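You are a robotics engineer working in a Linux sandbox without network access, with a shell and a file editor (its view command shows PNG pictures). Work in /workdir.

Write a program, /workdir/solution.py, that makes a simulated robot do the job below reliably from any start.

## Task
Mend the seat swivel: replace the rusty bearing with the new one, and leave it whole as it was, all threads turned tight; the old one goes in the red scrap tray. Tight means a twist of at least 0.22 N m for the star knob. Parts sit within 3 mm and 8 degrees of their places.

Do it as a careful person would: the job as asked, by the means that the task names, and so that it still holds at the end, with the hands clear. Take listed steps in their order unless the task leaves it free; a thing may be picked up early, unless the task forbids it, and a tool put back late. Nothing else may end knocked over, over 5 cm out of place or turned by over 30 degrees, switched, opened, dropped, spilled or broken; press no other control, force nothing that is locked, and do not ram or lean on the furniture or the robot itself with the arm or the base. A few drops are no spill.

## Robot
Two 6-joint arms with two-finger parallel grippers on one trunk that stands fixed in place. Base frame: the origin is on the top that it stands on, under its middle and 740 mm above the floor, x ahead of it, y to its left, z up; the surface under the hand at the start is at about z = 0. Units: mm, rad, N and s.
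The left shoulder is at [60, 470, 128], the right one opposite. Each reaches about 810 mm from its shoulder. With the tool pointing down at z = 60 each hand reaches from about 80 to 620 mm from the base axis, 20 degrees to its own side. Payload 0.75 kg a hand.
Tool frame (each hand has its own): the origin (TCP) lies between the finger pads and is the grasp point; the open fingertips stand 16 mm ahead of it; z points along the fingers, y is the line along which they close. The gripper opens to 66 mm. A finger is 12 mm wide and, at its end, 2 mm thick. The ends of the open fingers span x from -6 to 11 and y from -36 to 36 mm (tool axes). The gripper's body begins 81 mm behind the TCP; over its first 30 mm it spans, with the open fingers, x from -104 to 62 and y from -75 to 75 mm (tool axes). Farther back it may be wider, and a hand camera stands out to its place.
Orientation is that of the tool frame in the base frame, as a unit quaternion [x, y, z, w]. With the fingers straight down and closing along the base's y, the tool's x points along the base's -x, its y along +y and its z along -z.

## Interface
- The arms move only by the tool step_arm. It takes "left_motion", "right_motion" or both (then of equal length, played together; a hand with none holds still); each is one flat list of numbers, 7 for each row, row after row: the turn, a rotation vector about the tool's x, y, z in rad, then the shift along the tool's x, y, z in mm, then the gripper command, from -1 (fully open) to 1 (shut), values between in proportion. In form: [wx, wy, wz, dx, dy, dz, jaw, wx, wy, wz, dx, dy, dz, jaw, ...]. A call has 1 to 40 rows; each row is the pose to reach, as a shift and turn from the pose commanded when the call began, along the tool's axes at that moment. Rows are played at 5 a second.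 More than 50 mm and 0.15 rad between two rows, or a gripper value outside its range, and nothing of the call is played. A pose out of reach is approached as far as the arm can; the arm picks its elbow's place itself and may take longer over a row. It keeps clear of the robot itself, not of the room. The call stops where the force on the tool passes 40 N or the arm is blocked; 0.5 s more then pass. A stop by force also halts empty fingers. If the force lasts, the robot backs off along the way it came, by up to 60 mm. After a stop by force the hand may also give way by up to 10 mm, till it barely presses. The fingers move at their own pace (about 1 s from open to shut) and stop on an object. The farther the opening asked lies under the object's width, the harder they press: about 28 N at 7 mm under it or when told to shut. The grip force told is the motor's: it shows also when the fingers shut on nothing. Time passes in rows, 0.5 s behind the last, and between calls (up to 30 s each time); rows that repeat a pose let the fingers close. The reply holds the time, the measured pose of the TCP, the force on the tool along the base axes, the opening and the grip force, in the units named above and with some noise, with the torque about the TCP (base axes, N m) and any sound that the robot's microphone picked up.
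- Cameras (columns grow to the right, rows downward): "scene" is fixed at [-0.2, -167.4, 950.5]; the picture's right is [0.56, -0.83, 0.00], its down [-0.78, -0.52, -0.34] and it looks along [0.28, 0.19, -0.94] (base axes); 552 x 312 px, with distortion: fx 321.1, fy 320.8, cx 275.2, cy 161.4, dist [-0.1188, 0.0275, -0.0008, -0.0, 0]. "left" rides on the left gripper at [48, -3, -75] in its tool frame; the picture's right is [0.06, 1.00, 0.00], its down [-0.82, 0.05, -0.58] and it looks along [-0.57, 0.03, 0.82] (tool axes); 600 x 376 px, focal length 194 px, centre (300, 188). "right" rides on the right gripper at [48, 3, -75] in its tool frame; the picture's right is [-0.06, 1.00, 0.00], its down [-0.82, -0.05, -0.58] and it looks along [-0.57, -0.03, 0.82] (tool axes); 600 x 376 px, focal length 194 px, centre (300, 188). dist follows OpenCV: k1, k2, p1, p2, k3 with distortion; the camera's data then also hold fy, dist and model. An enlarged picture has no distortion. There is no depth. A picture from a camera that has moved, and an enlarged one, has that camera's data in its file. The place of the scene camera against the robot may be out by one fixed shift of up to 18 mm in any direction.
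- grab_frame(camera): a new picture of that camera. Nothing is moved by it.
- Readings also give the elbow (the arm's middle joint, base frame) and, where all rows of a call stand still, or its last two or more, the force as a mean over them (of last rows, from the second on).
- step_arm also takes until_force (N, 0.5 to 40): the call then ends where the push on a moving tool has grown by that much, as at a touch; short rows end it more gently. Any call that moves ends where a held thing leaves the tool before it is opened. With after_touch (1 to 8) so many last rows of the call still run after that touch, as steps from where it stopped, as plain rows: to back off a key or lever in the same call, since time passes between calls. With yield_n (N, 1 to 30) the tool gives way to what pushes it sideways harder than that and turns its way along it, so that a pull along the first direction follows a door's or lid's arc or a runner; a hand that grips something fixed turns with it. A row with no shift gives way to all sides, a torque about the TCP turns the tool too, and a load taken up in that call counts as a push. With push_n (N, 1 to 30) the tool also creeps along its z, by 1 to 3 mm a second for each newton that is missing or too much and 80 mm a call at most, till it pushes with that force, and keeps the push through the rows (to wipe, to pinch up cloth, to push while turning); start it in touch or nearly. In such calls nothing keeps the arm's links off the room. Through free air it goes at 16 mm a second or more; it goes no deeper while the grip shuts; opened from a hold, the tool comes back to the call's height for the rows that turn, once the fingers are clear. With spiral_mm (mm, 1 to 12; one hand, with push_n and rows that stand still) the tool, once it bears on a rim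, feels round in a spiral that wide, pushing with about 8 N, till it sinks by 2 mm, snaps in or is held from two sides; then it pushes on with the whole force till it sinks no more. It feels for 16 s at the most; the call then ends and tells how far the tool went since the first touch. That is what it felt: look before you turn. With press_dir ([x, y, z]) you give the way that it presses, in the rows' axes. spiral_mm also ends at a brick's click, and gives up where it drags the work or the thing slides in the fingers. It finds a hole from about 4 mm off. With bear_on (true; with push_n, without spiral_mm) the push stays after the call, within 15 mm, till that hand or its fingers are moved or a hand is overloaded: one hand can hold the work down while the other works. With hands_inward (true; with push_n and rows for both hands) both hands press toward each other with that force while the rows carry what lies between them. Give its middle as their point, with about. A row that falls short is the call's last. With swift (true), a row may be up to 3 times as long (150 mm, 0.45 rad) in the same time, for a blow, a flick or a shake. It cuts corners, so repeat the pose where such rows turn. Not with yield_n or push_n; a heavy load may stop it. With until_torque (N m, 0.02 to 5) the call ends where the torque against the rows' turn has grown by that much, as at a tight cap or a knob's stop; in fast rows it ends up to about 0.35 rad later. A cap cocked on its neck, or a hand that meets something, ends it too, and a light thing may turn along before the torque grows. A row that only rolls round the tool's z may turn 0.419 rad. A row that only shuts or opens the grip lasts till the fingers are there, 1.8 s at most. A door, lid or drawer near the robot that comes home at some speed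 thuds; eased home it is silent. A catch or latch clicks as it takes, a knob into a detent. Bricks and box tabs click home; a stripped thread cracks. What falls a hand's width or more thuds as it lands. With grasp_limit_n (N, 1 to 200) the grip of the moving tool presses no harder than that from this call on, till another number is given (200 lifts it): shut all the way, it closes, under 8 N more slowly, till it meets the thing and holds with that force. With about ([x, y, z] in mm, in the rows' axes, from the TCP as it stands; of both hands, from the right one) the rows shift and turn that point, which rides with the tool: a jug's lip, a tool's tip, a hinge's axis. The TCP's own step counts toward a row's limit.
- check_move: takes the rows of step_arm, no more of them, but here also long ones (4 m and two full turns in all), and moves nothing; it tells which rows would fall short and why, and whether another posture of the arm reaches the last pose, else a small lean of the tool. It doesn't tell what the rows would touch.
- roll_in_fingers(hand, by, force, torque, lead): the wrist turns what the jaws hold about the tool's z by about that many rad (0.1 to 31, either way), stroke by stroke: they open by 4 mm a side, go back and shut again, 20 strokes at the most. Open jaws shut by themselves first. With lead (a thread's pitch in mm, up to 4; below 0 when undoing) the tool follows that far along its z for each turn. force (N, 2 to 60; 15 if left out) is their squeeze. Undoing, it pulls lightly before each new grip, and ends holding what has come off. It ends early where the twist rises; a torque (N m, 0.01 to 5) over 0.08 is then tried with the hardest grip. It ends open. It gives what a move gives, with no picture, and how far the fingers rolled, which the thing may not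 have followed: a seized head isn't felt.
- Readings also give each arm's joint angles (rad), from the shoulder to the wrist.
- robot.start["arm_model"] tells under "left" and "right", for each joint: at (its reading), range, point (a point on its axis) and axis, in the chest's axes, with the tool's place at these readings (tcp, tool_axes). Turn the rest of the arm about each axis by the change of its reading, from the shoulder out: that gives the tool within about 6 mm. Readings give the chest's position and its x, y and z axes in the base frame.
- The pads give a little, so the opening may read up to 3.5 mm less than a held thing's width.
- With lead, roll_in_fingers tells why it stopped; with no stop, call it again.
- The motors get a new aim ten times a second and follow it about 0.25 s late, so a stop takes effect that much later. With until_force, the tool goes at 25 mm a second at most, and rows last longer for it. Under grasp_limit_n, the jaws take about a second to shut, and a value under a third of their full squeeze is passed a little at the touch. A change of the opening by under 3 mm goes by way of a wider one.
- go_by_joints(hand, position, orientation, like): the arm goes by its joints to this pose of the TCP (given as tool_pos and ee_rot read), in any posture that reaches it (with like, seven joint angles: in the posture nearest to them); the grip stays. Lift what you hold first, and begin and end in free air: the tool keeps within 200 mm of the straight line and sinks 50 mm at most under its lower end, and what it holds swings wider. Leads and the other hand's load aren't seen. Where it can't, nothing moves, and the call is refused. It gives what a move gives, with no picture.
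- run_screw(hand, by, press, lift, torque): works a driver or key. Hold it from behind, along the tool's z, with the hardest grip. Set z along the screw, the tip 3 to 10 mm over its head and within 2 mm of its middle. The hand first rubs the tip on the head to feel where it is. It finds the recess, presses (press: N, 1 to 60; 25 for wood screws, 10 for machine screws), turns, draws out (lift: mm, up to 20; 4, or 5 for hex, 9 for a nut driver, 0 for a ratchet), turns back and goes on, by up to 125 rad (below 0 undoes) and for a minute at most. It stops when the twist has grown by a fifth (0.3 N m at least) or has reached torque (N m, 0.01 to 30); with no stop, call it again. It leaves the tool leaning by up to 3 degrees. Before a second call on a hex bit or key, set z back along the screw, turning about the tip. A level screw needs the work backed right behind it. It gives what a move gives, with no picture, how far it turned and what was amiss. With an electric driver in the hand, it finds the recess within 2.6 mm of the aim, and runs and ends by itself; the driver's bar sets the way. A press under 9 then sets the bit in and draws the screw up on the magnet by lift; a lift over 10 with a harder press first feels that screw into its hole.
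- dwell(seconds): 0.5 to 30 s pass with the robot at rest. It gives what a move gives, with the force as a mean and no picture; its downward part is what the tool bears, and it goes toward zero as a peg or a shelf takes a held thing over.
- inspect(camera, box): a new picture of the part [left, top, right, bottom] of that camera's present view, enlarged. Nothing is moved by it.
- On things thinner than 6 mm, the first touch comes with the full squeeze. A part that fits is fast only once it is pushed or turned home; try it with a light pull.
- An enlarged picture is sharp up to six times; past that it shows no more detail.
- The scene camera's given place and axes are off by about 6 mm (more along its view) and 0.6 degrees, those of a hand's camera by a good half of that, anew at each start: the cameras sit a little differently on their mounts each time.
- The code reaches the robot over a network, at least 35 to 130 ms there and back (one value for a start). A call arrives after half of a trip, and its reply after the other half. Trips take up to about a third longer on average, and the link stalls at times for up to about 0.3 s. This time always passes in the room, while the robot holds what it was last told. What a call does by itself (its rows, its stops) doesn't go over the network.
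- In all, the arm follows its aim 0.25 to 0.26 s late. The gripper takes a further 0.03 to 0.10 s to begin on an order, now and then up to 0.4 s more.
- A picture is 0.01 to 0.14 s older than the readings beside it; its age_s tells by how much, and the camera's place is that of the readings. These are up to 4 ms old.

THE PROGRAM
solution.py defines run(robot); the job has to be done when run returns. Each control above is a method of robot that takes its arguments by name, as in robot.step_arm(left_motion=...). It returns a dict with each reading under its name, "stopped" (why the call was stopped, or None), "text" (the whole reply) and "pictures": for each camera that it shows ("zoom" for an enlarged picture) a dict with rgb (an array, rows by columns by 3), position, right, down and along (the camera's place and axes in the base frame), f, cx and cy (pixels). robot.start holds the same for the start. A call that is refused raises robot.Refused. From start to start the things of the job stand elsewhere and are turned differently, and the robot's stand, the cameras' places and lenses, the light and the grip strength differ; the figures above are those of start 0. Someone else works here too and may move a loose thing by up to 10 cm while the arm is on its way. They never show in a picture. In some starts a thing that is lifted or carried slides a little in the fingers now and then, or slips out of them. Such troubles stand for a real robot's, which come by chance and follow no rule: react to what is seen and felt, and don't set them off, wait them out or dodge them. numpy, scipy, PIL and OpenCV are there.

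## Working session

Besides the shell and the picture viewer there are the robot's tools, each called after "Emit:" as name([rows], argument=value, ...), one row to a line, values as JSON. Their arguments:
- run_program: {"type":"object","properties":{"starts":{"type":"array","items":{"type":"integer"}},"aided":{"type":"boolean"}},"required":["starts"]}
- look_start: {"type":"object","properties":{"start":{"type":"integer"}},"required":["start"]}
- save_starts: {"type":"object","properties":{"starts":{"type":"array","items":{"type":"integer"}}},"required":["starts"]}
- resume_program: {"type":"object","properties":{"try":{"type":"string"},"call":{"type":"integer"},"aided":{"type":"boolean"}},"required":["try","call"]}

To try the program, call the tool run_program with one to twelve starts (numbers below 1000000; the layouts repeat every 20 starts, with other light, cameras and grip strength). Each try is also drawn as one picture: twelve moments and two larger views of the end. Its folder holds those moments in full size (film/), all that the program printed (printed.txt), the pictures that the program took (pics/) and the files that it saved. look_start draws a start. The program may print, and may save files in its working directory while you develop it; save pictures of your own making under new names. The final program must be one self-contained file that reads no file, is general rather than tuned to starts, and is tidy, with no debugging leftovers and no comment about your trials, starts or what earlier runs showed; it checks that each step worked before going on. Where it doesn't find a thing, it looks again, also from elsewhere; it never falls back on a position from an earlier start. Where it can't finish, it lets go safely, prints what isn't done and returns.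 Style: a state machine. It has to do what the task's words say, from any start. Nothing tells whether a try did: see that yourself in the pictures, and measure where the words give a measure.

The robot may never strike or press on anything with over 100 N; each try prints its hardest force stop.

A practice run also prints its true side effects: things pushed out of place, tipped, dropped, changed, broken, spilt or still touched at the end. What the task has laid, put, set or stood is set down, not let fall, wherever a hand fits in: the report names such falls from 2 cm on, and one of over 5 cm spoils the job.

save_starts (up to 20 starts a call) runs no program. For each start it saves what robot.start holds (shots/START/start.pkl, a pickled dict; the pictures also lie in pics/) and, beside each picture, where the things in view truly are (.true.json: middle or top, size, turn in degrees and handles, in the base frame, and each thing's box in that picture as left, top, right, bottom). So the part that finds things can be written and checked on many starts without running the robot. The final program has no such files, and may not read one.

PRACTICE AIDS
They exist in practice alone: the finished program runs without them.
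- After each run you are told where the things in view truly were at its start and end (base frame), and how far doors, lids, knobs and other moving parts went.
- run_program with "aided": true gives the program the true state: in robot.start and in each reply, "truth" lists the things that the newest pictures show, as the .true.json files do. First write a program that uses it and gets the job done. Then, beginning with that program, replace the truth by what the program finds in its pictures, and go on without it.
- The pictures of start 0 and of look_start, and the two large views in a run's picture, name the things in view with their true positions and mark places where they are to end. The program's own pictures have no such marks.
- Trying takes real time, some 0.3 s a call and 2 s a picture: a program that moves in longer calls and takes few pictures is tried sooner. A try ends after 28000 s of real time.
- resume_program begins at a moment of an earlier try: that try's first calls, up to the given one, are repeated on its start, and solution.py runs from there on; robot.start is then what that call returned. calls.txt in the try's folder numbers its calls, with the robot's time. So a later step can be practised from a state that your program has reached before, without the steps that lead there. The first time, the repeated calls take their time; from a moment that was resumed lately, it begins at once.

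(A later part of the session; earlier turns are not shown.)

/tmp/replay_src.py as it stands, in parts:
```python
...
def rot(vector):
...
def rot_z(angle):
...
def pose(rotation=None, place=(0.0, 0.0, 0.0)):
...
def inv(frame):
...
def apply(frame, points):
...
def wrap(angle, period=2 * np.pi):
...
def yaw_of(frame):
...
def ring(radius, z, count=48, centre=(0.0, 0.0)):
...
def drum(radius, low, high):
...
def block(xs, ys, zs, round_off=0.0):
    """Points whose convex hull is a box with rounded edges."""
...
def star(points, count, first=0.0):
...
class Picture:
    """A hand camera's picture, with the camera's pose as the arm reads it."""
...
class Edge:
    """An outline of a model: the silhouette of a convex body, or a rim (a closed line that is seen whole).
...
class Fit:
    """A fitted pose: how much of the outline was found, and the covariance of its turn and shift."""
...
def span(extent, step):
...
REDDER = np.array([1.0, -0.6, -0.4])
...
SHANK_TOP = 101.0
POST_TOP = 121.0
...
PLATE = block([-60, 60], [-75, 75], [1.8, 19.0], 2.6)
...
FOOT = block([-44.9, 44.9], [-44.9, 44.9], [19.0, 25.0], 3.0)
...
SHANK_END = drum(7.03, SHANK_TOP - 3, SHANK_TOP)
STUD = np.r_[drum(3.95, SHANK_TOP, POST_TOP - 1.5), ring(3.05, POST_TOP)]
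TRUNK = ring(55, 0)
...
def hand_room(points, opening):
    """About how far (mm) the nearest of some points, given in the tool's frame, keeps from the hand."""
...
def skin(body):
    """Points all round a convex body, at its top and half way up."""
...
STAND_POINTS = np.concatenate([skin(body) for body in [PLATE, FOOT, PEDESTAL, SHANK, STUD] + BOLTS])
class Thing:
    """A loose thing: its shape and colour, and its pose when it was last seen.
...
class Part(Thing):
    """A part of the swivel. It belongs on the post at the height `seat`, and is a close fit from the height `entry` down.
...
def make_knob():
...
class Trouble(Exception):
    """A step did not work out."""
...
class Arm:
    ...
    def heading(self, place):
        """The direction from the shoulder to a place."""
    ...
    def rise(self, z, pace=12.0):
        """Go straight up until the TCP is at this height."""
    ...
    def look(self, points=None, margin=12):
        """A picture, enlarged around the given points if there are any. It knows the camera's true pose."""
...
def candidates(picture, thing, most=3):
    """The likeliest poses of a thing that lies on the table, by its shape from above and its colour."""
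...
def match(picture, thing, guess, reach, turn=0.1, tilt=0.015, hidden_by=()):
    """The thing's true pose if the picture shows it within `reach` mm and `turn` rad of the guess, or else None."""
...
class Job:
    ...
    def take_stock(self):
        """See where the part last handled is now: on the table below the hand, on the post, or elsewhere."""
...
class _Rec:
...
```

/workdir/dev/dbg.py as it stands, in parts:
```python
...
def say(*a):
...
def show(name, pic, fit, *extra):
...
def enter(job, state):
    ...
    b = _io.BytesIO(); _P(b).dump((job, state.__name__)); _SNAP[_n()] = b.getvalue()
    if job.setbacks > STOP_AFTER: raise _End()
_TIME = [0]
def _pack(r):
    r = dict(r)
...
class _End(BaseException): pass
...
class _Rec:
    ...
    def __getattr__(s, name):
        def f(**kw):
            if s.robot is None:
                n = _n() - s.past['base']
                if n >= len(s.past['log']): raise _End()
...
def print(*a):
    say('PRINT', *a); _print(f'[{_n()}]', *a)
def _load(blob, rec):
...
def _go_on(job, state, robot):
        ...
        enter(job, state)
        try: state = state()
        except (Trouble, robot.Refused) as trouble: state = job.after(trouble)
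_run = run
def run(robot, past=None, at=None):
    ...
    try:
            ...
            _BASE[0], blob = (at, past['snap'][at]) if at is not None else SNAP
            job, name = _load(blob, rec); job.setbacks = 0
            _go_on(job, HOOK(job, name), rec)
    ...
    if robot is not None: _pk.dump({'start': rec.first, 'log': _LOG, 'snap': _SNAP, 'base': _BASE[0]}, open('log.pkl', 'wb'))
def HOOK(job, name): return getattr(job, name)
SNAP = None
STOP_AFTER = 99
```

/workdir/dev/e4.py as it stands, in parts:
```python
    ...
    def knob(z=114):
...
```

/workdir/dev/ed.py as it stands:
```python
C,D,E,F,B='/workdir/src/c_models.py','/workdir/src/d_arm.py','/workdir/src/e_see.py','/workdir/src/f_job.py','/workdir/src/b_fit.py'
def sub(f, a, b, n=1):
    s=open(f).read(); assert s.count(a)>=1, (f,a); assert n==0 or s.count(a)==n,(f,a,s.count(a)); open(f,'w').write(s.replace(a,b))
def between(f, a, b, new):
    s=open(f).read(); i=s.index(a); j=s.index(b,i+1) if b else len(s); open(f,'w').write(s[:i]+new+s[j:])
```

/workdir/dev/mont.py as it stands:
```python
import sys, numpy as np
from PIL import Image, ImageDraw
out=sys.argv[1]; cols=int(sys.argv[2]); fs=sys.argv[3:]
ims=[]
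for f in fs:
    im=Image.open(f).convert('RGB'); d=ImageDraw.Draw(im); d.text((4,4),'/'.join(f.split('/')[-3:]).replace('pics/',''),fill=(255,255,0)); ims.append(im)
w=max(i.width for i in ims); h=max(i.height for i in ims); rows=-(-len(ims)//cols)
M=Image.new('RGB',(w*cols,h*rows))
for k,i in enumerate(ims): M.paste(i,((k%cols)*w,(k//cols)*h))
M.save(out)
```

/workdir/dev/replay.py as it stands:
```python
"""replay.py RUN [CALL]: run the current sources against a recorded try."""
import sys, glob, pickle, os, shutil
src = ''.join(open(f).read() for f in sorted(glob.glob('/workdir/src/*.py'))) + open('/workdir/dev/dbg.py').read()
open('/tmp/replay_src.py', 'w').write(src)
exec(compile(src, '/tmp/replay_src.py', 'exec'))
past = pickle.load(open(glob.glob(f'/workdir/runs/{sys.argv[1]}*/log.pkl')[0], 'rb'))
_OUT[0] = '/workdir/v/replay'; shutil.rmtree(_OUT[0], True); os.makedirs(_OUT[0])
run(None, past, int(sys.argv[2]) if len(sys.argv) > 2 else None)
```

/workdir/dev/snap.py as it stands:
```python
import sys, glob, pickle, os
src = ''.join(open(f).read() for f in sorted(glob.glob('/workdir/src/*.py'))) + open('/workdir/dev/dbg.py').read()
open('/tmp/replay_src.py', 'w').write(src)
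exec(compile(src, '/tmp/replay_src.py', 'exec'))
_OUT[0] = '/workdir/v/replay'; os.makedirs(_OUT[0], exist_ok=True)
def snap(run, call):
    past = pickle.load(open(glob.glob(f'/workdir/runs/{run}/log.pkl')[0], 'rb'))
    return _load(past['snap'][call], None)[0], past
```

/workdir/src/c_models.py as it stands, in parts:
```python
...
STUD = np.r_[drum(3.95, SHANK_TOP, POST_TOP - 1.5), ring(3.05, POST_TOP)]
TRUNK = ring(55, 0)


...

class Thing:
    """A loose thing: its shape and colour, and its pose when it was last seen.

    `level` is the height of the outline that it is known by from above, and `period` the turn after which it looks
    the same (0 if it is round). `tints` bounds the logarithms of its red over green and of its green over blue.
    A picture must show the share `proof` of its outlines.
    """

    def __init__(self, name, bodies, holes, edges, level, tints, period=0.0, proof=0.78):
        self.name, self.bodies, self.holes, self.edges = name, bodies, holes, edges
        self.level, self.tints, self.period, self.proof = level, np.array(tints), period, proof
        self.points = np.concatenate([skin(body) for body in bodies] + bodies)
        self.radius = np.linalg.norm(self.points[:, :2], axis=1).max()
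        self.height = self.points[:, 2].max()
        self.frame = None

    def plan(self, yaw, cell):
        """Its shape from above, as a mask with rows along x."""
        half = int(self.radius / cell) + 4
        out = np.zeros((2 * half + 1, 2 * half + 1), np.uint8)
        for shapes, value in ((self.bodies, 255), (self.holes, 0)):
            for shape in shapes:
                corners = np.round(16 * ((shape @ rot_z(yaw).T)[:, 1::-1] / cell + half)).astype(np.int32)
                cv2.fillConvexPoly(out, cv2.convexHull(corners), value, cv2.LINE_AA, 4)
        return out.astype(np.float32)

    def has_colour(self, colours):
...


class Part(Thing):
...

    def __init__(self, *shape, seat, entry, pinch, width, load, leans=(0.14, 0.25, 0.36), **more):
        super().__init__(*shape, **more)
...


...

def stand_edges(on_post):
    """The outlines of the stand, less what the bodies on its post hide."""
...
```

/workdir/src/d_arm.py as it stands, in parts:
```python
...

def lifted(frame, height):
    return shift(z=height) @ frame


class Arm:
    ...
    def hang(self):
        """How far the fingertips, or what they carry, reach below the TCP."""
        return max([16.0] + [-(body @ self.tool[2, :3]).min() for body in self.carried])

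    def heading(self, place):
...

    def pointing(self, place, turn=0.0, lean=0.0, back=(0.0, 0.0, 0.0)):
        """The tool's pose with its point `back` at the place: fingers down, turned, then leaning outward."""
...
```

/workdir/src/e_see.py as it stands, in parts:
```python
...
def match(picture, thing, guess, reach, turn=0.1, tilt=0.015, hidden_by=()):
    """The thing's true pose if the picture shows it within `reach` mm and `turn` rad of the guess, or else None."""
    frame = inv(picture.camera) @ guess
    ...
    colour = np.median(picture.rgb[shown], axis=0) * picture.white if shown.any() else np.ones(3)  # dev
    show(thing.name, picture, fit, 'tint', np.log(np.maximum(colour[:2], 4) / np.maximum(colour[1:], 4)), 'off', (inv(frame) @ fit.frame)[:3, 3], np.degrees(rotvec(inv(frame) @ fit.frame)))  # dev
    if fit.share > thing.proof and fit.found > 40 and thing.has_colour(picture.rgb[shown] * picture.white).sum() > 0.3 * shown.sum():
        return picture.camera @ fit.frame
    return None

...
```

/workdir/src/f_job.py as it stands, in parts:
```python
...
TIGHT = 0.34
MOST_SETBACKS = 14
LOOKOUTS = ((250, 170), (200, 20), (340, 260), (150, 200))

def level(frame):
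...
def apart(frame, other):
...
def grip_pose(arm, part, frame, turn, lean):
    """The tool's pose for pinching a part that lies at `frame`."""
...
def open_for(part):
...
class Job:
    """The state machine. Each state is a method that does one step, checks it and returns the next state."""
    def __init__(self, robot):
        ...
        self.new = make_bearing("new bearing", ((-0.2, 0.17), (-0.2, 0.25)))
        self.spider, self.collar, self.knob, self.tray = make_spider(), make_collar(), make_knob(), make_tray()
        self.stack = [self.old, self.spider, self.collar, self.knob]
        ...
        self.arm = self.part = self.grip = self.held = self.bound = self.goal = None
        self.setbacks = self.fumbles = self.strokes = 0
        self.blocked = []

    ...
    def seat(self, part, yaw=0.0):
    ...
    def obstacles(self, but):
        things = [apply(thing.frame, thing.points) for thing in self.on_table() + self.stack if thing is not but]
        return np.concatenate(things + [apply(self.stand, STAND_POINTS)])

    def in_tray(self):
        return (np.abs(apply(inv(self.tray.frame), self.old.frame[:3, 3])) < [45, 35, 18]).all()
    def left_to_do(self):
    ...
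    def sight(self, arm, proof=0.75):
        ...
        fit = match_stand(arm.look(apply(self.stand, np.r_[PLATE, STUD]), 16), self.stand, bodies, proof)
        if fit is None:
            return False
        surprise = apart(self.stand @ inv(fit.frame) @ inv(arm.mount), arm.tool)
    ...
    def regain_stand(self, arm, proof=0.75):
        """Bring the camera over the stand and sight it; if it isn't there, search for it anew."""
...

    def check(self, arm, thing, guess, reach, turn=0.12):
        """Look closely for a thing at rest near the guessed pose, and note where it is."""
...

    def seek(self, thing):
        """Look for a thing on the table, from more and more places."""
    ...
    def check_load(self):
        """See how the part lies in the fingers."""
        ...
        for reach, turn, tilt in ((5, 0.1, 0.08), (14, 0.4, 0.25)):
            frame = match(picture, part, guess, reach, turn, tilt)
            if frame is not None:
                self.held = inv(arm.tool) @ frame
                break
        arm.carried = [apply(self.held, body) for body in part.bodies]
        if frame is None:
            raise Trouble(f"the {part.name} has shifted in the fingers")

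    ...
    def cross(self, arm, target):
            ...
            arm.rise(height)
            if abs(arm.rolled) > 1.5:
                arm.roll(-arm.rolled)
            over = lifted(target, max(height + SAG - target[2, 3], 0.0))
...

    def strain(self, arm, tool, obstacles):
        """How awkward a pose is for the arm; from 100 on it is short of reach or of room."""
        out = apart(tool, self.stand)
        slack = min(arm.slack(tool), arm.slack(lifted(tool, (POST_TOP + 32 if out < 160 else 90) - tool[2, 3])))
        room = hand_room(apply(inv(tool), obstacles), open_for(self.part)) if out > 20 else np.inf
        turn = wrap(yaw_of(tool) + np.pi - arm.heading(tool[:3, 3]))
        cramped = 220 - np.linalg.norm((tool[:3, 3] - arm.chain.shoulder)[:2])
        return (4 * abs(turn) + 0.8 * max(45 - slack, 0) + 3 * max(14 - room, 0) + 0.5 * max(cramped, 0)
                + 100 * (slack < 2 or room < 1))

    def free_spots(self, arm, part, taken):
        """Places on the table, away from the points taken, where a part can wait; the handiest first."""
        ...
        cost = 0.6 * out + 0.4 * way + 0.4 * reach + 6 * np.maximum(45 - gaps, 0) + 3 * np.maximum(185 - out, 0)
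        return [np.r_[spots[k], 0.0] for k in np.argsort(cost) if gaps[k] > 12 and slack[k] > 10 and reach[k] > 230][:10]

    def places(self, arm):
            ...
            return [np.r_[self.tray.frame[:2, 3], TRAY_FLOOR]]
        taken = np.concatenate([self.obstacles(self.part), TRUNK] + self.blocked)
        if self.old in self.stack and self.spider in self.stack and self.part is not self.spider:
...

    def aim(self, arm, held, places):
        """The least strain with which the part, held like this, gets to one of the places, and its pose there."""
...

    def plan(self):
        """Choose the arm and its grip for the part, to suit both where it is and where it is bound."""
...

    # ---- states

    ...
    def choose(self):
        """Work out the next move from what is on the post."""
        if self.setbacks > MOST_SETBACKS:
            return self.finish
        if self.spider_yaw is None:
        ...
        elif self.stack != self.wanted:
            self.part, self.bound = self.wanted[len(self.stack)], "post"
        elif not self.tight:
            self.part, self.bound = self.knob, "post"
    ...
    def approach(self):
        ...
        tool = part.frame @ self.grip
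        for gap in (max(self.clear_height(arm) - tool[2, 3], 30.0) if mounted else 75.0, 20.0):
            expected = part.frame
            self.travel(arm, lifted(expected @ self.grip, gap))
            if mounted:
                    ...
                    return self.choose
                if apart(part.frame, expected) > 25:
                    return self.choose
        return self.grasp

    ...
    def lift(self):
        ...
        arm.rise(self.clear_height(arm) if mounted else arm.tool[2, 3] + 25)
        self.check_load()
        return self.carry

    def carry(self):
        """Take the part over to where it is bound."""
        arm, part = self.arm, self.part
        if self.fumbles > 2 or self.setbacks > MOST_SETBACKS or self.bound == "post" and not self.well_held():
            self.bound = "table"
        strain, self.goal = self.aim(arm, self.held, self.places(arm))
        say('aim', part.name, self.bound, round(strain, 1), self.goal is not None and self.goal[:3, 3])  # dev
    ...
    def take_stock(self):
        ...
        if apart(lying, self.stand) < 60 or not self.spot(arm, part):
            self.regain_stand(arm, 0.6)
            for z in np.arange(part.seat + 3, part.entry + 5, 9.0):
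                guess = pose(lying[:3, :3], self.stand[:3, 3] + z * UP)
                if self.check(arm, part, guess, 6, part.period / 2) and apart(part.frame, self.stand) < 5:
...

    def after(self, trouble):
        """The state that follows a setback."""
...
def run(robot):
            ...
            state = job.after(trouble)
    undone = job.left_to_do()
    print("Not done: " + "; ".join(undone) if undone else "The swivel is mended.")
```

View /workdir/v/m.png

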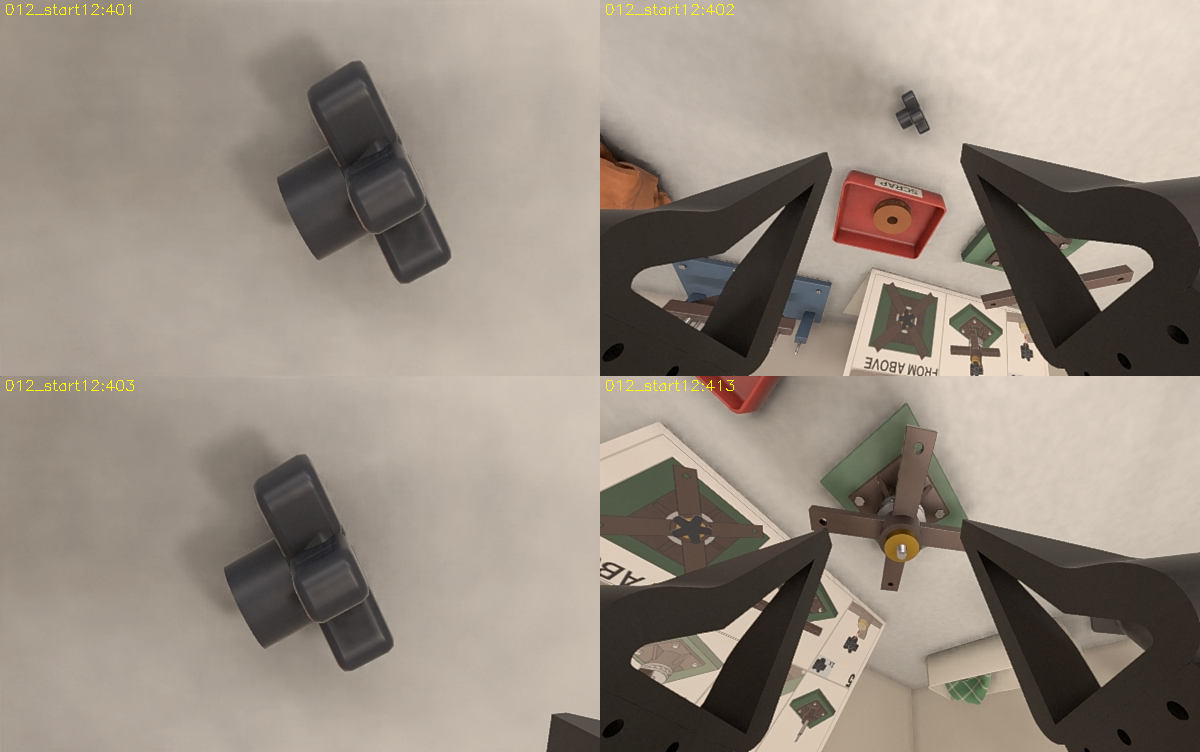

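```bash
cd /workdir && ls runs/012_start2 | grep knob | sed -n '9,13p;20,24p'; python dev/mont.py v/m.png 2 $(ls runs/012_start2/*knob* | sed -n '9,12p'); grep -h "shut star" runs/01[12]_*/say.txt | awk '{print int($5*2)/2}' | sort -n | uniq -c | tr '\n' ';'; sed -n '/^\[7[0-9]\]/p;/^\[8[0-3]\]/p' runs/011_start7/say.txt | cut -c1-150
```

```text
f0107_027_star_knob.jpg
f0119_028_star_knob.jpg
f0123_029_star_knob.jpg
f0135_030_star_knob.jpg
f0355_080_star_knob.jpg
f0435_092_star_knob.jpg
f0447_094_star_knob.jpg
f0458_096_star_knob.jpg
f0468_098_star_knob.jpg
f0490_100_star_knob.jpg
      1 28.5;     32 37.5;    132 38;    141 38.5;     12 39;      1 39.5;[71] STATE wind star knob table right t 96.6
[74]   see stand 209/212=0.99
[74] sight right innov [-0.08  0.02 -0.18] [0.12 0.1  0.  ] left [0.04 0.11 0.  ] J6 2.22
[75]   see star knob 262/286=0.92 tint [-0.02 -0.07] off [-0.48  1.28 -0.06] [ 0.09  0.53 -0.81]
[75] knob [ -0.94   0.8  114.13] 72.1508259256431
[75] STATE grasp star knob table right t 100.5
[77] settle 2 [-0.18  0.21 -0.08] [0.42 0.72 0.58] push -7.3
[78] shut star knob 28.8 [-5.57 -0.04  0.15]
[78] PRINT Setback: the fingers have missed the star knob
[78] STATE recover star knob table right t 106.7
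[80] STATE take_stock star knob table right t 109.8
```

View /workdir/v/m.png

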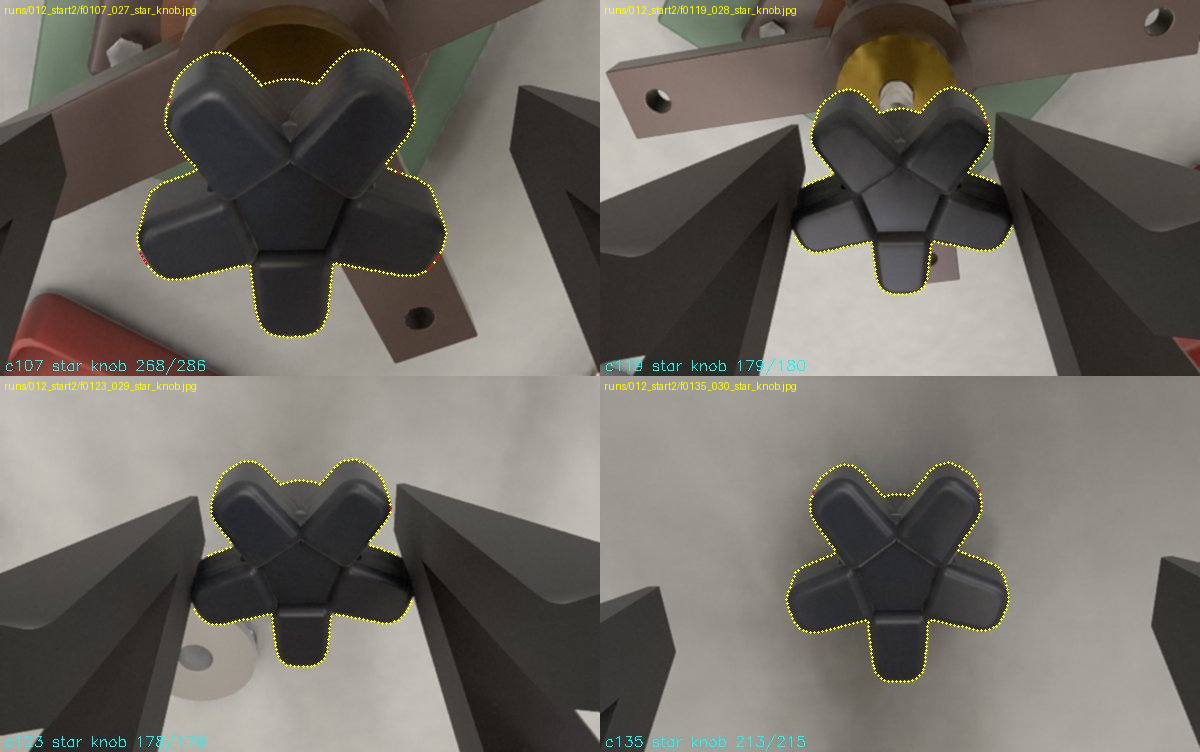

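```bash
cd /workdir && python - <<'E'
import sys; sys.path.insert(0,'dev')
from ed import *
# ---- models
sub(C,"TRUNK = ring(55, 0)\n","TRUNK = np.r_[drum(52, 0, 70), ring(45, 140)]\nHAND_CORNERS = np.array([[9.0, 0, 16], [-6, 0, 16], [63, 0, -68], [-104, 0, -81]])\n")
between(C,'class Thing:','    def plan(','''class Thing:
    """A loose thing: its shape and colour, and its pose when it was last seen.

    `tints` bounds the logarithms of its red over green and of its green over blue. A picture must show the share
    `proof` of its outlines. `tips` are the angles by which it may lie tipped over.
    """

    tips, tip = (0.0,), 0.0

    def __init__(self, name, tints, proof=0.78):
        self.name, self.tints, self.proof = name, np.array(tints), proof
        self.frame = None

    def shaped(self, bodies, holes, edges, level, period=0.0):
        """Give it its shape. `level` is the height of the outline that it is known by from above, and `period` the
        turn after which it looks the same (0 if it is round)."""
        self.bodies, self.holes, self.edges, self.level, self.period = bodies, holes, edges, level, period
        self.points = np.concatenate([skin(body) for body in bodies] + bodies)
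        self.radius = np.linalg.norm(self.points[:, :2], axis=1).max()
        self.height = self.points[:, 2].max()
        return self

    def lie(self, tip):
        self.tip = tip

''')
between(C,'    def __init__(self, *shape, seat','def stand_edges','''    def __init__(self, name, tints, seat, entry, pinch, width, load):
        super().__init__(name, tints)
        self.seat, self.entry, self.pinch, self.width, self.load = seat, entry, pinch, width, load
        self.leans = (0.14, 0.25, 0.36)


class Knob(Part):
    """The star knob. After a fall it may lie on its hub and two lobes, on two lobes alone, or upside down."""

    tips = (0.0, 0.96, np.pi / 2, np.pi)

    def __init__(self):
        super().__init__("star knob", ((-0.35, 0.15), (-0.4, 0.15)), 109.5, POST_TOP, 13.0, 39.5, 0.05)
        quarter = np.linspace(0, np.pi / 2, 4)
        lobe = []
        for z, way in ((13.97, -1), (22.52, 1)):
            for slope in quarter:
                radius, height = 2.27 + 1.53 * np.cos(slope), z + way * 1.53 * np.sin(slope)
                lobe += [[16.84 + radius * np.cos(turn), 1.19 + radius * np.sin(turn), height] for turn in quarter]
                lobe.append([0.0, 2.28 + radius, height])
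        self.upright = star(np.r_[lobe, np.multiply(lobe, [1, -1, 1])], 5, np.pi) + [drum(8.8, 0, 15)]
        self.lie(0.0)

    def placed(self, tip):
        """The upright knob's pose when it lies tipped like this, with its widest place over the origin."""
        turn = rot([0.0, tip, 0.0])
        return pose(turn, (-(turn @ [-4, 0, 17])[0] if tip else 0.0, 0.0, -(np.concatenate(self.upright) @ turn[2]).min()))

    def lie(self, tip):
        """Take the shape that it has when tipped like this, and work out the swing that rights it a step."""
        placed = self.placed(tip)
        bodies = [apply(placed, body) for body in self.upright]
        edges = [Edge(body, None, 5, [other for other in bodies if other is not body]) for body in bodies]
        if tip == np.pi:
            edges += [Edge(apply(placed, ring(radius, 0.0)), None, 4) for radius in (8.8, 4.0)]
        self.tip, self.next_tip = tip, np.pi / 2 if tip == np.pi else 0.0
        self.righting = placed @ inv(self.placed(self.next_tip))
        self.pinch = max(apply(placed, [-4, 0, 17])[2], 12.0) if tip else 13.0
        self.leans = (0.0, 0.555 * (tip - self.next_tip), -0.445 * (tip - self.next_tip)) if tip else (0.0,)
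        self.shaped(bodies, [], edges, 20.0, 2 * np.pi / (1 if tip else 5))


def make_disc(part, height, bore):
    body, hole = drum(part.width / 2, 0, height), ring(bore, height)
    edges = [Edge(ring(part.width / 2, height, 96), None, 4), Edge(hole, None, 4), Edge(body, None, 4, side=-1)]
    return part.shaped([body], [hole], edges, height)


def make_bearing(name, tints):
    return make_disc(Part(name, tints, seat=56.0, entry=SHANK_TOP, pinch=10.0, width=52.0, load=0.3), 16, 7.6)


def make_collar():
    tints = ((-0.25, 0.6), (0.3, 3.0))
    return make_disc(Part("brass collar", tints, seat=SHANK_TOP, entry=POST_TOP, pinch=7.8, width=30.0, load=0.05), 9, 4.53)


def make_spider():
    hub, bore = drum(20, 0, 28), ring(7.57, 28)
    arms = star(block([10, 85], [-10.95, 10.95], [2, 11.93], 0.5), 4, np.pi / 4)
    holes = star(ring(3.57, 11.93, 24, (73, 0)), 4, np.pi / 4)
    edges = [Edge(ring(20, 28, 96), None, 3), Edge(bore, None, 3)] + [Edge(line, None, 4, [hub]) for line in arms + holes]
    spider = Part("spider", ((0.06, 0.5), (-0.15, 0.35)), seat=72.0, entry=SHANK_TOP, pinch=20.0, width=40.0, load=0.4)
    return spider.shaped([hub] + arms, [bore] + holes, edges, 12.0, np.pi / 2)


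def make_tray():
    body = block([-65, 65], [-55, 55], [0, 30], 3.0)
    return Thing("scrap tray", ((0.5, 3.0), (-0.4, 0.36)), 0.66).shaped([body], [], [Edge(body, REDDER, 12)], 25.0, np.pi)


''')
# ---- seeing
sub(E,'''"""The thing's true pose if the picture shows it within `reach` mm and `turn` rad of the guess, or else None."""''',
 '''"""The thing's fit, with its true pose, if the picture shows it within `reach` mm and `turn` rad of the guess."""''')
sub(E,"        return picture.camera @ fit.frame\n    return None","        return Fit(picture.camera @ fit.frame, fit.found, fit.sought)\n    return None")
sub(E,"    show(thing.name, picture, fit, 'tint'","    show(thing.name + (f' tip{thing.tip:.1f}' if thing.tip else ''), picture, fit, 'z', round((picture.camera @ fit.frame)[2, 3], 1), 'tint'")
# ---- arm
sub(D,'''        """How far the fingertips, or what they carry, reach below the TCP."""
        return max([16.0] + [-(body @ self.tool[2, :3]).min() for body in self.carried])
''','''        """How far the hand, or what it carries, reaches below the TCP."""
        return -(np.concatenate([HAND_CORNERS] + self.carried) @ self.tool[2, :3]).min()
''')
sub(D,'''    def pointing(self''','''    def turn_of(self, tool):
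        """How far a pose of the tool is turned from the arm's own direction."""
        return wrap(yaw_of(tool) + np.pi - self.heading(tool[:3, 3]))

    def pointing(self''')
sub(D,'''def lifted(frame, height):''','''def lean_of(tool):
    return np.arccos(np.clip(-tool[2, 2], -1.0, 1.0))


def lifted(frame, height):''')
# ---- job
sub(F,"MOST_SETBACKS = 14\n","STEEP = 0.6\nPATIENCE = 500\nSETBACK = 20\n")
sub(F,"make_collar(), make_knob(), make_tray()","make_collar(), Knob(), make_tray()")
sub(F,"        self.setbacks = self.fumbles = self.strokes = 0\n","        self.patience, self.fumbles, self.strokes = PATIENCE, 0, 0\n")
sub(F,"self.setbacks > MOST_SETBACKS:\n            return self.finish","self.patience < 0:\n            return self.finish")
sub(F,"or self.setbacks > MOST_SETBACKS or","or self.patience < 0 or")
between(F,'    def after(','    undone = job','''    def step(self, state, refusal):
        """Run one state and return the next. Patience wears with each state, and faster with each setback:
        when it is used up the job is wound up, and when that fails too it is left."""
        self.patience -= 1
        try:
            state = state()
        except (Trouble, refusal) as trouble:
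            print(f"Setback: {trouble}")
            self.patience -= SETBACK
            state = self.recover
        if state is None or self.patience < -6 * SETBACK:
            return None
        return self.finish if self.patience < -3 * SETBACK else state


def run(robot):
    job = Job(robot)
    state = job.survey
    while state is not None:
        enter(job, state)  # dev
        state = job.step(state, robot.Refused)
''')
sub(F,"        return np.concatenate(things + [apply(self.stand, STAND_POINTS)])","        return np.concatenate(things + [apply(self.stand, STAND_POINTS), TRUNK])")
sub(F,"np.concatenate([self.obstacles(self.part), TRUNK] + self.blocked)","np.concatenate([self.obstacles(self.part)] + self.blocked)")
sub(F,'''    def in_tray(self):''','''    def ground(self, frame):
        """The height of what a loose part at this place lies on."""
        across = np.abs(apply(inv(self.stand), frame[:3, 3])[:2])
        return FOOT[:, 2].max() if across.max() < 45 else PLATE[:, 2].max() if (across < [60, 75]).all() else 0.0

    def in_tray(self):''')
between(F,'    def check(self, arm, thing','    def seek(','''    def look_at(self, arm, thing, guess, reach):
        steps = reach * np.r_[np.eye(3), -np.eye(3)]
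        return arm.look(np.concatenate([apply(guess, thing.points) + step for step in steps]), 4)

    def check(self, arm, part, guess, reach, turn=0.12):
        """Look closely for a part on the post near the guessed pose, and note where it is."""
        above = self.stack[self.stack.index(part) + 1:] if part in self.stack else []
        hiding = [apply(other.frame, body) for other in above for body in other.bodies]
        if part is not self.knob:
            hiding += [apply(self.stand, STUD)] + [apply(self.stand, SHANK_END)] * (part is not self.collar)
        fit = match(self.look_at(arm, part, guess, reach), part, guess, reach, turn, hidden_by=hiding)
        if fit is not None:
            part.frame = level(fit.frame)
        return fit is not None

    def recognise(self, arm, thing, guess):
        """Look closely for a loose thing near the guessed pose, in each way that it can lie, and note the likeliest."""
        picture, last, options = self.look_at(arm, thing, guess, 14), thing.tip, []
        for tip in thing.tips:
            thing.lie(tip)
            fit = match(picture, thing, guess, 12, thing.period / 2 if thing is self.knob else 0.2, 0.04 if tip else 0.015)
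            if fit is not None:
                options.append((fit.share - 0.01 * abs(fit.frame[2, 3] - self.ground(fit.frame)), tip, level(fit.frame)))
        _, tip, thing.frame = max(options, key=lambda option: option[0], default=(0.0, last, thing.frame))
        thing.lie(tip)
        if options and thing is self.tray:
            thing.frame[2, 3] = 0.0
        return bool(options)

    def spot(self, arm, thing):
        """Look for a loose thing from where the arm is: first where it last was, then all over the picture."""
        if thing.frame is not None and self.recognise(arm, thing, thing.frame):
            return True
        return any(apart(guess, self.stand) > 35 and self.recognise(arm, thing, lifted(guess, self.ground(guess)))
                   for guess in candidates(arm.look(), thing))

''')
sub(F,'''            frame = match(picture, part, guess, reach, turn, tilt)
            if frame is not None:
                self.held = inv(arm.tool) @ frame
                break
''','''            fit = match(picture, part, guess, reach, turn, tilt)
            if fit is not None:
                self.held = inv(arm.tool) @ fit.frame
                break
''')
sub(F,'''        if frame is None:
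            raise Trouble(f"the {part.name} has shifted''','''        if fit is None:
            raise Trouble(f"the {part.name} has shifted''')
sub(F,"            if abs(arm.rolled) > 1.5:\n","            if abs(arm.rolled) > 1.5 and lean_of(arm.tool) < STEEP:\n")
between(F,'    def strain(','    def free_spots(','''    def strain(self, arm, tool, obstacles):
        """How awkward a pose is for the arm; from 100 on it is short of reach or of room, or too much for the wrist."""
        out, turn, lean = apart(tool, self.stand), arm.turn_of(tool), lean_of(tool)
        slack = min(arm.slack(tool), arm.slack(lifted(tool, (POST_TOP + 32 if out < 160 else 90) - tool[2, 3])))
        room = hand_room(apply(inv(tool), obstacles), open_for(self.part)) if out > 20 else np.inf
        cramped = 220 - np.linalg.norm((tool[:3, 3] - arm.chain.shoulder)[:2])
        wrung = abs(turn) > 2.3 or lean > 0.92 or lean > STEEP and abs(np.cos(turn)) > 0.6
        return (4 * abs(turn) + 0.8 * max(45 - slack, 0) + 3 * max(14 - room, 0) + 0.5 * max(cramped, 0)
                + 100 * (slack < 2 or room < 1 or wrung))

''')
between(F,'    def aim(','    # ---- states','''    def aim(self, arm, tool, held, places):
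        """The least strain with which the part, held like this, gets from the tool's pose to one of the places,
        and its pose there. The wrist swings best sideways, so a tipped knob is put down across the arm."""
        part = self.part
        obstacles = self.obstacles(part)
        if self.bound == "post" and part is self.spider:
            goals = [(20.0 * (k > 0), self.seat(part, self.spider_yaw + k * np.pi / 2)) for k in range(4)]
        else:
            sideways = part.tip or lean_of(inv(held)) > STEEP
            turns = [np.copysign(np.pi / 2, arm.turn_of(tool))] if sideways else [0.0, -0.5, 0.5, -1.0, 1.0]
            yaw = yaw_of(inv(held)) + np.pi
            goals = [(2.0 * rank, pose(rot_z(arm.heading(place) + turn - yaw), place))
                     for rank, place in enumerate(places) for turn in turns]
        return min(((cost + self.strain(arm, goal @ inv(held), obstacles), goal) for cost, goal in goals),
                   key=lambda option: option[0], default=(np.inf, None))

    def plan(self):
        """Choose the arm and its grip for the part, to suit both where it is and where it is bound."""
        part, options = self.part, []
        obstacles = self.obstacles(part)
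        carried = part.frame @ part.righting if self.bound == "upright" else part.frame
        for arm in self.arms:
            places, turns, step = self.places(arm), span(1.5, 0.5), min(part.period, np.pi)
            if step:
                turns = wrap(yaw_of(part.frame) - arm.heading(part.frame[:3, 3]), step) + step * span(1, 1)
            for lean in part.leans:
                for turn in turns:
                    tool = grip_pose(arm, part, part.frame, turn, lean)
                    strain = 20 * abs(lean) + self.strain(arm, tool, obstacles) - 0.02 * arm.slack(tool)
                    if strain < 100:
                        strain += 20 * abs(lean) * (not part.tip) + 2 * (arm is not self.arm)
                        strain += self.aim(arm, tool, inv(tool) @ carried, places if part.tip else places[:2])[0]
                        options.append((strain, arm, inv(part.frame) @ tool))
        strain, self.arm, self.grip = min(options, key=lambda option: option[0], default=(np.inf, self.arm, None))
        say('plan', part.name, self.bound, 'strain', round(strain, 1), self.arm and self.arm.side, self.grip is not None and (round(lean_of(self.grip), 2), round(self.arm.turn_of(part.frame @ self.grip), 2)))  # dev
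        return strain < 100

''')
sub(F,'''            self.part, self.bound = self.wanted[len(self.stack)], "post"
''','''            self.part = self.wanted[len(self.stack)]
            self.bound = "upright" if self.part.tip else "post"
''')
sub(F,"if mounted else 75.0, 20.0):","if mounted else 75.0 - 25 * lean_of(tool), 20.0):")
sub(F,'''            expected = part.frame
''','''            expected, tip = part.frame, part.tip
''')
sub(F,'''                if apart(part.frame, expected) > 25:
                    return self.choose
''','''                moved = inv(expected) @ part.frame
                odd = wrap(yaw_of(moved), part.period) if part.period else 0.0
                if apart(part.frame, expected) > 25 or abs(odd) > 0.3 or part.tip != tip:
                    return self.choose
                part.frame = pose(expected[:3, :3] @ rot_z(odd), part.frame[:3, 3])
''')
sub(F,'''        self.check_load()
        return self.carry
''','''        self.check_load()
        if self.bound == "upright":
            arm.rise(arm.tool[2, 3] + 30)
            self.held, self.bound = self.held @ part.righting, "table"
            part.lie(part.next_tip)
        return self.carry
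''')
sub(F,"self.aim(arm, self.held, self.places(arm))","self.aim(arm, arm.tool, self.held, self.places(arm))")
sub(F,'''            self.regain_stand(arm, 0.6)
''','''            self.regain_stand(arm, 0.6)
            part.lie(0.0)
''')
sub('/workdir/dev/dbg.py',"    if job.setbacks > STOP_AFTER: raise _End()\n","    if _SET[0] > STOP_AFTER or len(_LOG) > MAX_CALLS: raise _End()\n")
sub('/workdir/dev/dbg.py',"    say('PRINT', *a);","    _SET[0] += str(a[0]).startswith('Setback')\n    say('PRINT', *a);")
sub('/workdir/dev/dbg.py',"_TIME = [0]\n","_TIME = [0]; _SET = [0]; MAX_CALLS = 1100\n")
sub('/workdir/dev/dbg.py','''        try: state = state()
        except (Trouble, robot.Refused) as trouble: state = job.after(trouble)
''','''        state = job.step(state, robot.Refused)
    print('left to do:', job.left_to_do())
''')
sub('/workdir/dev/dbg.py',"job, name = _load(blob, rec); job.setbacks = 0","job, name = _load(blob, rec); job.patience = PATIENCE; _upgrade(job)")
sub('/workdir/dev/dbg.py',"def HOOK(","""def _upgrade(job):
    if not isinstance(job.knob, Knob):
        old, new = job.knob, Knob()
        new.frame = old.frame @ pose(rot_z(np.pi / 5))
        job.stack = [new if p is old else p for p in job.stack]; job.wanted = [new if p is old else p for p in job.wanted]
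        if job.part is old:
            job.part = new
            if job.held is not None: job.held = job.held @ pose(rot_z(np.pi / 5))
        job.knob = new
def HOOK(""")
sub('/workdir/dev/dbg.py',"            if s.robot is None:\n","            if len(_LOG) > MAX_CALLS + 100: raise _End()\n            if s.robot is None:\n")
E
grep -n "setbacks\|self.check(" src/f_job.py; python dev/build.py dev stop=3; python dev/replay.py 012_start12 400; cut -c1-170 v/replay/say.txt | head -20
```

```text
333:        if not self.check(self.arm, self.spider, self.seat(self.spider), 8, np.pi / 4):
373:                if not self.sight(arm) or not self.check(arm, part, expected, 5, part.period / 2):
412:        if not self.sight(arm) or not self.check(arm, knob, knob.frame, 4, 0.2):
547:        if not self.sight(arm) or not self.check(arm, part, self.goal, 4) or abs(part.frame[2, 3] - part.seat) > 2.5:
592:            if not self.check(arm, part, part.frame, 4) or abs(part.frame[2, 3] - part.seat) > 2.5:
634:                if self.check(arm, part, guess, 6, part.period / 2) and apart(part.frame, self.stand) < 5:
1713 lines
[401] real 8 cpu 8 sim 0 pics 1
[400] STATE take_stock star knob post right t 0
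[401]   see star knob 63/200=0.32 z -8.5 tint [ 0.   -0.08] off [-10.28  10.18  -8.48] [-0.11 -0.   24.23]
[401]   see star knob tip1.0 84/174=0.48 z -12.8 tint [ 0.01 -0.07] off [ -6.51  -1.32 -12.78] [  0.51   0.12 -40.95]
[401]   see star knob tip1.6 212/236=0.90 z 3.9 tint [-0.   -0.08] off [-10.67   9.44   3.88] [ -2.05  -2.76 151.35]
[401]   see star knob tip3.1 97/287=0.34 z -10.0 tint [-0.01 -0.08] off [-5.94  9.55 -9.96] [  0.88   1.55 -42.88]
[401] STATE choose star knob post right t 0
[401] plan star knob upright strain 212.8 right (np.float64(0.87), np.float64(-1.71))
[401] plan star knob table strain 5.8 right (np.float64(0.0), np.float64(1.45))
[401] STATE approach star knob table right t 0
[401] REPLAY DIVERGES grab_frame step_arm
[401] END
[401] PRINT real 8 cpu 8 sim 0 pics 1
```

```bash
cd /workdir && cat > /tmp/t.py <<'E'
exec(open('/workdir/dev/snap.py').read())
job,past=snap('012_start12',400); _upgrade(job)
rec=_Rec(None,past); _BASE[0]=400
for a in job.arms: a.robot=rec; a.view=Picture(rec.start['pictures'][a.side])
job.take_stock(); part=job.part; job.bound='upright'
print(part.tip, part.frame[:3,3], np.degrees(yaw_of(part.frame)), part.pinch, part.leans, part.righting)
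obstacles=job.obstacles(part)
for arm in job.arms:
    places=job.places(arm); print(arm.side,places[:4])
    turns = wrap(yaw_of(part.frame) - arm.heading(part.frame[:3, 3]), np.pi) + np.pi * span(1, 1)
    for lean in part.leans:
        for turn in turns:
            tool = grip_pose(arm, part, part.frame, turn, lean)
            held=inv(tool)@part.frame@part.righting
            s,g=job.aim(arm,tool,held,places)
            print(round(lean,2),round(turn,2),'pick',round(job.strain(arm,tool,obstacles)),round(hand_room(apply(inv(tool),obstacles),66)),round(arm.slack(tool)),'final lean',round(lean_of(inv(held)),2),'aim',round(s),g[:3,3])
E
python /tmp/t.py
```

```text
[401] 1.5707963267948966 [ 215.75 -253.24    3.88] 137.4002404418619 22.1024938379016 (0.0, 0.8717919613711677, -0.699004365423729) [[  0.    0.    1.  -17. ]
 [  0.    1.    0.    0. ]
 [ -1.    0.    0.   18.1]
 [  0.    0.    0.    1. ]]
[401] left [array([170.,  40.,   0.]), array([170., -80.,   0.]), array([190.,  80.,   0.]), array([170.,  60.,   0.])]
[401] 0.0 -2.53 pick 262 35 -136 final lean 1.57 aim 404 [190. 100.   0.]
[401] 0.0 0.62 pick 255 39 -136 final lean 1.57 aim 244 [190. 100.   0.]
[401] 0.0 3.76 pick 262 35 -136 final lean 1.57 aim 153 [190. 100.   0.]
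[401] 0.87 -2.53 pick 441 -13 -263 final lean 2.44 aim 171 [190. 100.   0.]
[401] 0.87 0.62 pick 148 15 -6 final lean 0.7 aim 54 [190. 100.   0.]
[401] 0.87 3.76 pick 441 -13 -263 final lean 2.44 aim 171 [190. 100.   0.]
[401] -0.7 -2.53 pick 171 31 -24 final lean 0.87 aim 166 [190. 100.   0.]
[401] -0.7 0.62 pick 406 -8 -245 final lean 2.27 aim 110 [190.  80.   0.]
[401] -0.7 3.76 pick 171 31 -24 final lean 0.87 aim 166 [190. 100.   0.]
[401] right [array([ 210., -240.,    0.]), array([ 230., -240.,    0.]), array([ 210., -260.,    0.]), array([ 230., -220.,    0.])]
[401] 0.0 -1.69 pick 7 39 313 final lean 1.57 aim 286 [ 230. -260.    0.]
[401] 0.0 1.45 pick 6 35 313 final lean 1.57 aim 291 [ 230. -260.    0.]
[401] 0.0 4.59 pick 7 39 313 final lean 1.57 aim 321 [ 230. -240.    0.]
[401] 0.87 -1.69 pick 7 15 274 final lean 0.7 aim 194 [ 210. -240.    0.]
[401] 0.87 1.45 pick 187 -13 303 final lean 2.44 aim 106 [ 210. -240.    0.]
[401] 0.87 4.59 pick 7 15 274 final lean 0.7 aim 194 [ 210. -240.    0.]
[401] -0.7 -1.69 pick 173 -8 308 final lean 2.27 aim 106 [ 210. -240.    0.]
[401] -0.7 1.45 pick 6 31 283 final lean 0.87 aim 205 [ 210. -240.    0.]
[401] -0.7 4.59 pick 173 -8 308 final lean 2.27 aim 106 [ 210. -240.    0.]
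```

```bash
cd /workdir && python - <<'E'
import sys; sys.path.insert(0,'dev')
from ed import *
sub(F,'''        return [np.r_[spots[k], 0.0] for k in np.argsort(cost) if gaps[k] > 12 and slack[k] > 10 and reach[k] > 230][:10]
''','''        chosen = []
        for k in np.argsort(cost):
            if gaps[k] > 12 and slack[k] > 10 and reach[k] > 230 and all(np.abs(spots[k] - other[:2]).max() > 30 for other in chosen):
                chosen.append(np.r_[spots[k], 0.0])
        return chosen[:16]
''')
E
python /tmp/t.py | grep "right\|pick [0-9] "; cat > /tmp/x_tip.py <<'E'

E
python dev/build.py dev stop=3 resume=012_start12:400
```

```text
[401] right [array([ 210., -240.,    0.]), array([ 230., -200.,    0.]), array([ 210., -280.,    0.]), array([ 190., -200.,    0.])]
[401] 0.0 -1.69 pick 7 39 313 final lean 1.57 aim 126 [ 250. -340.    0.]
[401] 0.0 1.45 pick 6 35 313 final lean 1.57 aim 127 [ 250. -340.    0.]
[401] 0.0 4.59 pick 7 39 313 final lean 1.57 aim 326 [ 110. -200.    0.]
[401] 0.87 -1.69 pick 7 15 274 final lean 0.7 aim 26 [ 250. -340.    0.]
[401] 0.87 4.59 pick 7 15 274 final lean 0.7 aim 26 [ 250. -340.    0.]
[401] -0.7 1.45 pick 6 31 283 final lean 0.87 aim 24 [ 130. -240.    0.]
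1719 lines
```

Emit:
resume_program(try="012_start12", call=400)

```text
start 12: the program ran to its end; ended at 946 s after 204 calls; force stops 1, the hardest at 40 N; side effects: none; picture: runs/013_start12/film.png
truly, at the start (base frame, mm): new bearing middle [326.0, 144.0, 8.0], turned -174.0 degrees; seat spider middle [349.0, -11.0, 86.0], turned -90.0 degrees; brass collar middle [349.0, -11.0, 105.0], turned -90.0 degrees; star knob middle [349.0, -12.0, 121.0], turned -90.0 degrees; rusty bearing middle [349.0, -11.0, 64.0], turned -90.0 degrees; scrap top [364.0, -230.0, 4.0], turned -88.0 degrees; red scrap tray middle [364.0, -230.0, 15.0], turned -88.0 degrees; swivel stand middle [349.0, -11.0, 60.0], turned -90.0 degrees; leaflet middle [614.0, -15.0, 133.0], turned -95.0 degrees
truly, at the end (base frame, mm): new bearing middle [345.0, -14.0, 64.0], turned -178.0 degrees; seat spider middle [346.0, -13.0, 86.0], turned -86.0 degrees; brass collar middle [345.0, -13.0, 105.0], turned -95.0 degrees; star knob middle [345.0, -15.0, 121.0], turned -117.0 degrees; rusty bearing middle [360.0, -222.0, 12.0], turned -108.0 degrees; scrap top [364.0, -229.0, 4.0], turned -88.0 degrees; red scrap tray middle [364.0, -229.0, 15.0], turned -88.0 degrees; yellow duster middle [278.0, 478.0, 25.0], its own corners [[383.0, 517.0, 5.0], [330.0, 433.0, 29.0], [223.0, 416.0, 39.0], [223.0, 545.0, 61.0]], 21% lying open; cloth tub middle [389.0, 474.0, 40.0], turned -90.0 degrees; green cloth middle [478.0, 483.0, 34.0], its own corners [[509.0, 480.0, 5.0], [454.0, 398.0, 7.0], [545.0, 405.0, 53.0], [494.0, 580.0, 62.0]], 26% lying open; swivel stand middle [346.0, -13.0, 60.0], turned -85.0 degrees; orange t-shirt middle [407.0, -629.0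, 44.0], its own corners (two of the hem, then the upper outer ends) [[414.0, -723.0, 3.0], [388.0, -618.0, 2.0], [533.0, -709.0, 12.0], [347.0, -697.0, 1.0]], the middle of its top edge [438.0, -519.0, 4.0], 12% lying open
[447] Setback: the arm was stopped
[477] Setback: the thread has not caught
[478] Setback: the arm was stopped
[604] left to do: []
[604] real 424 cpu 74 sim 945.8 pics 43
```

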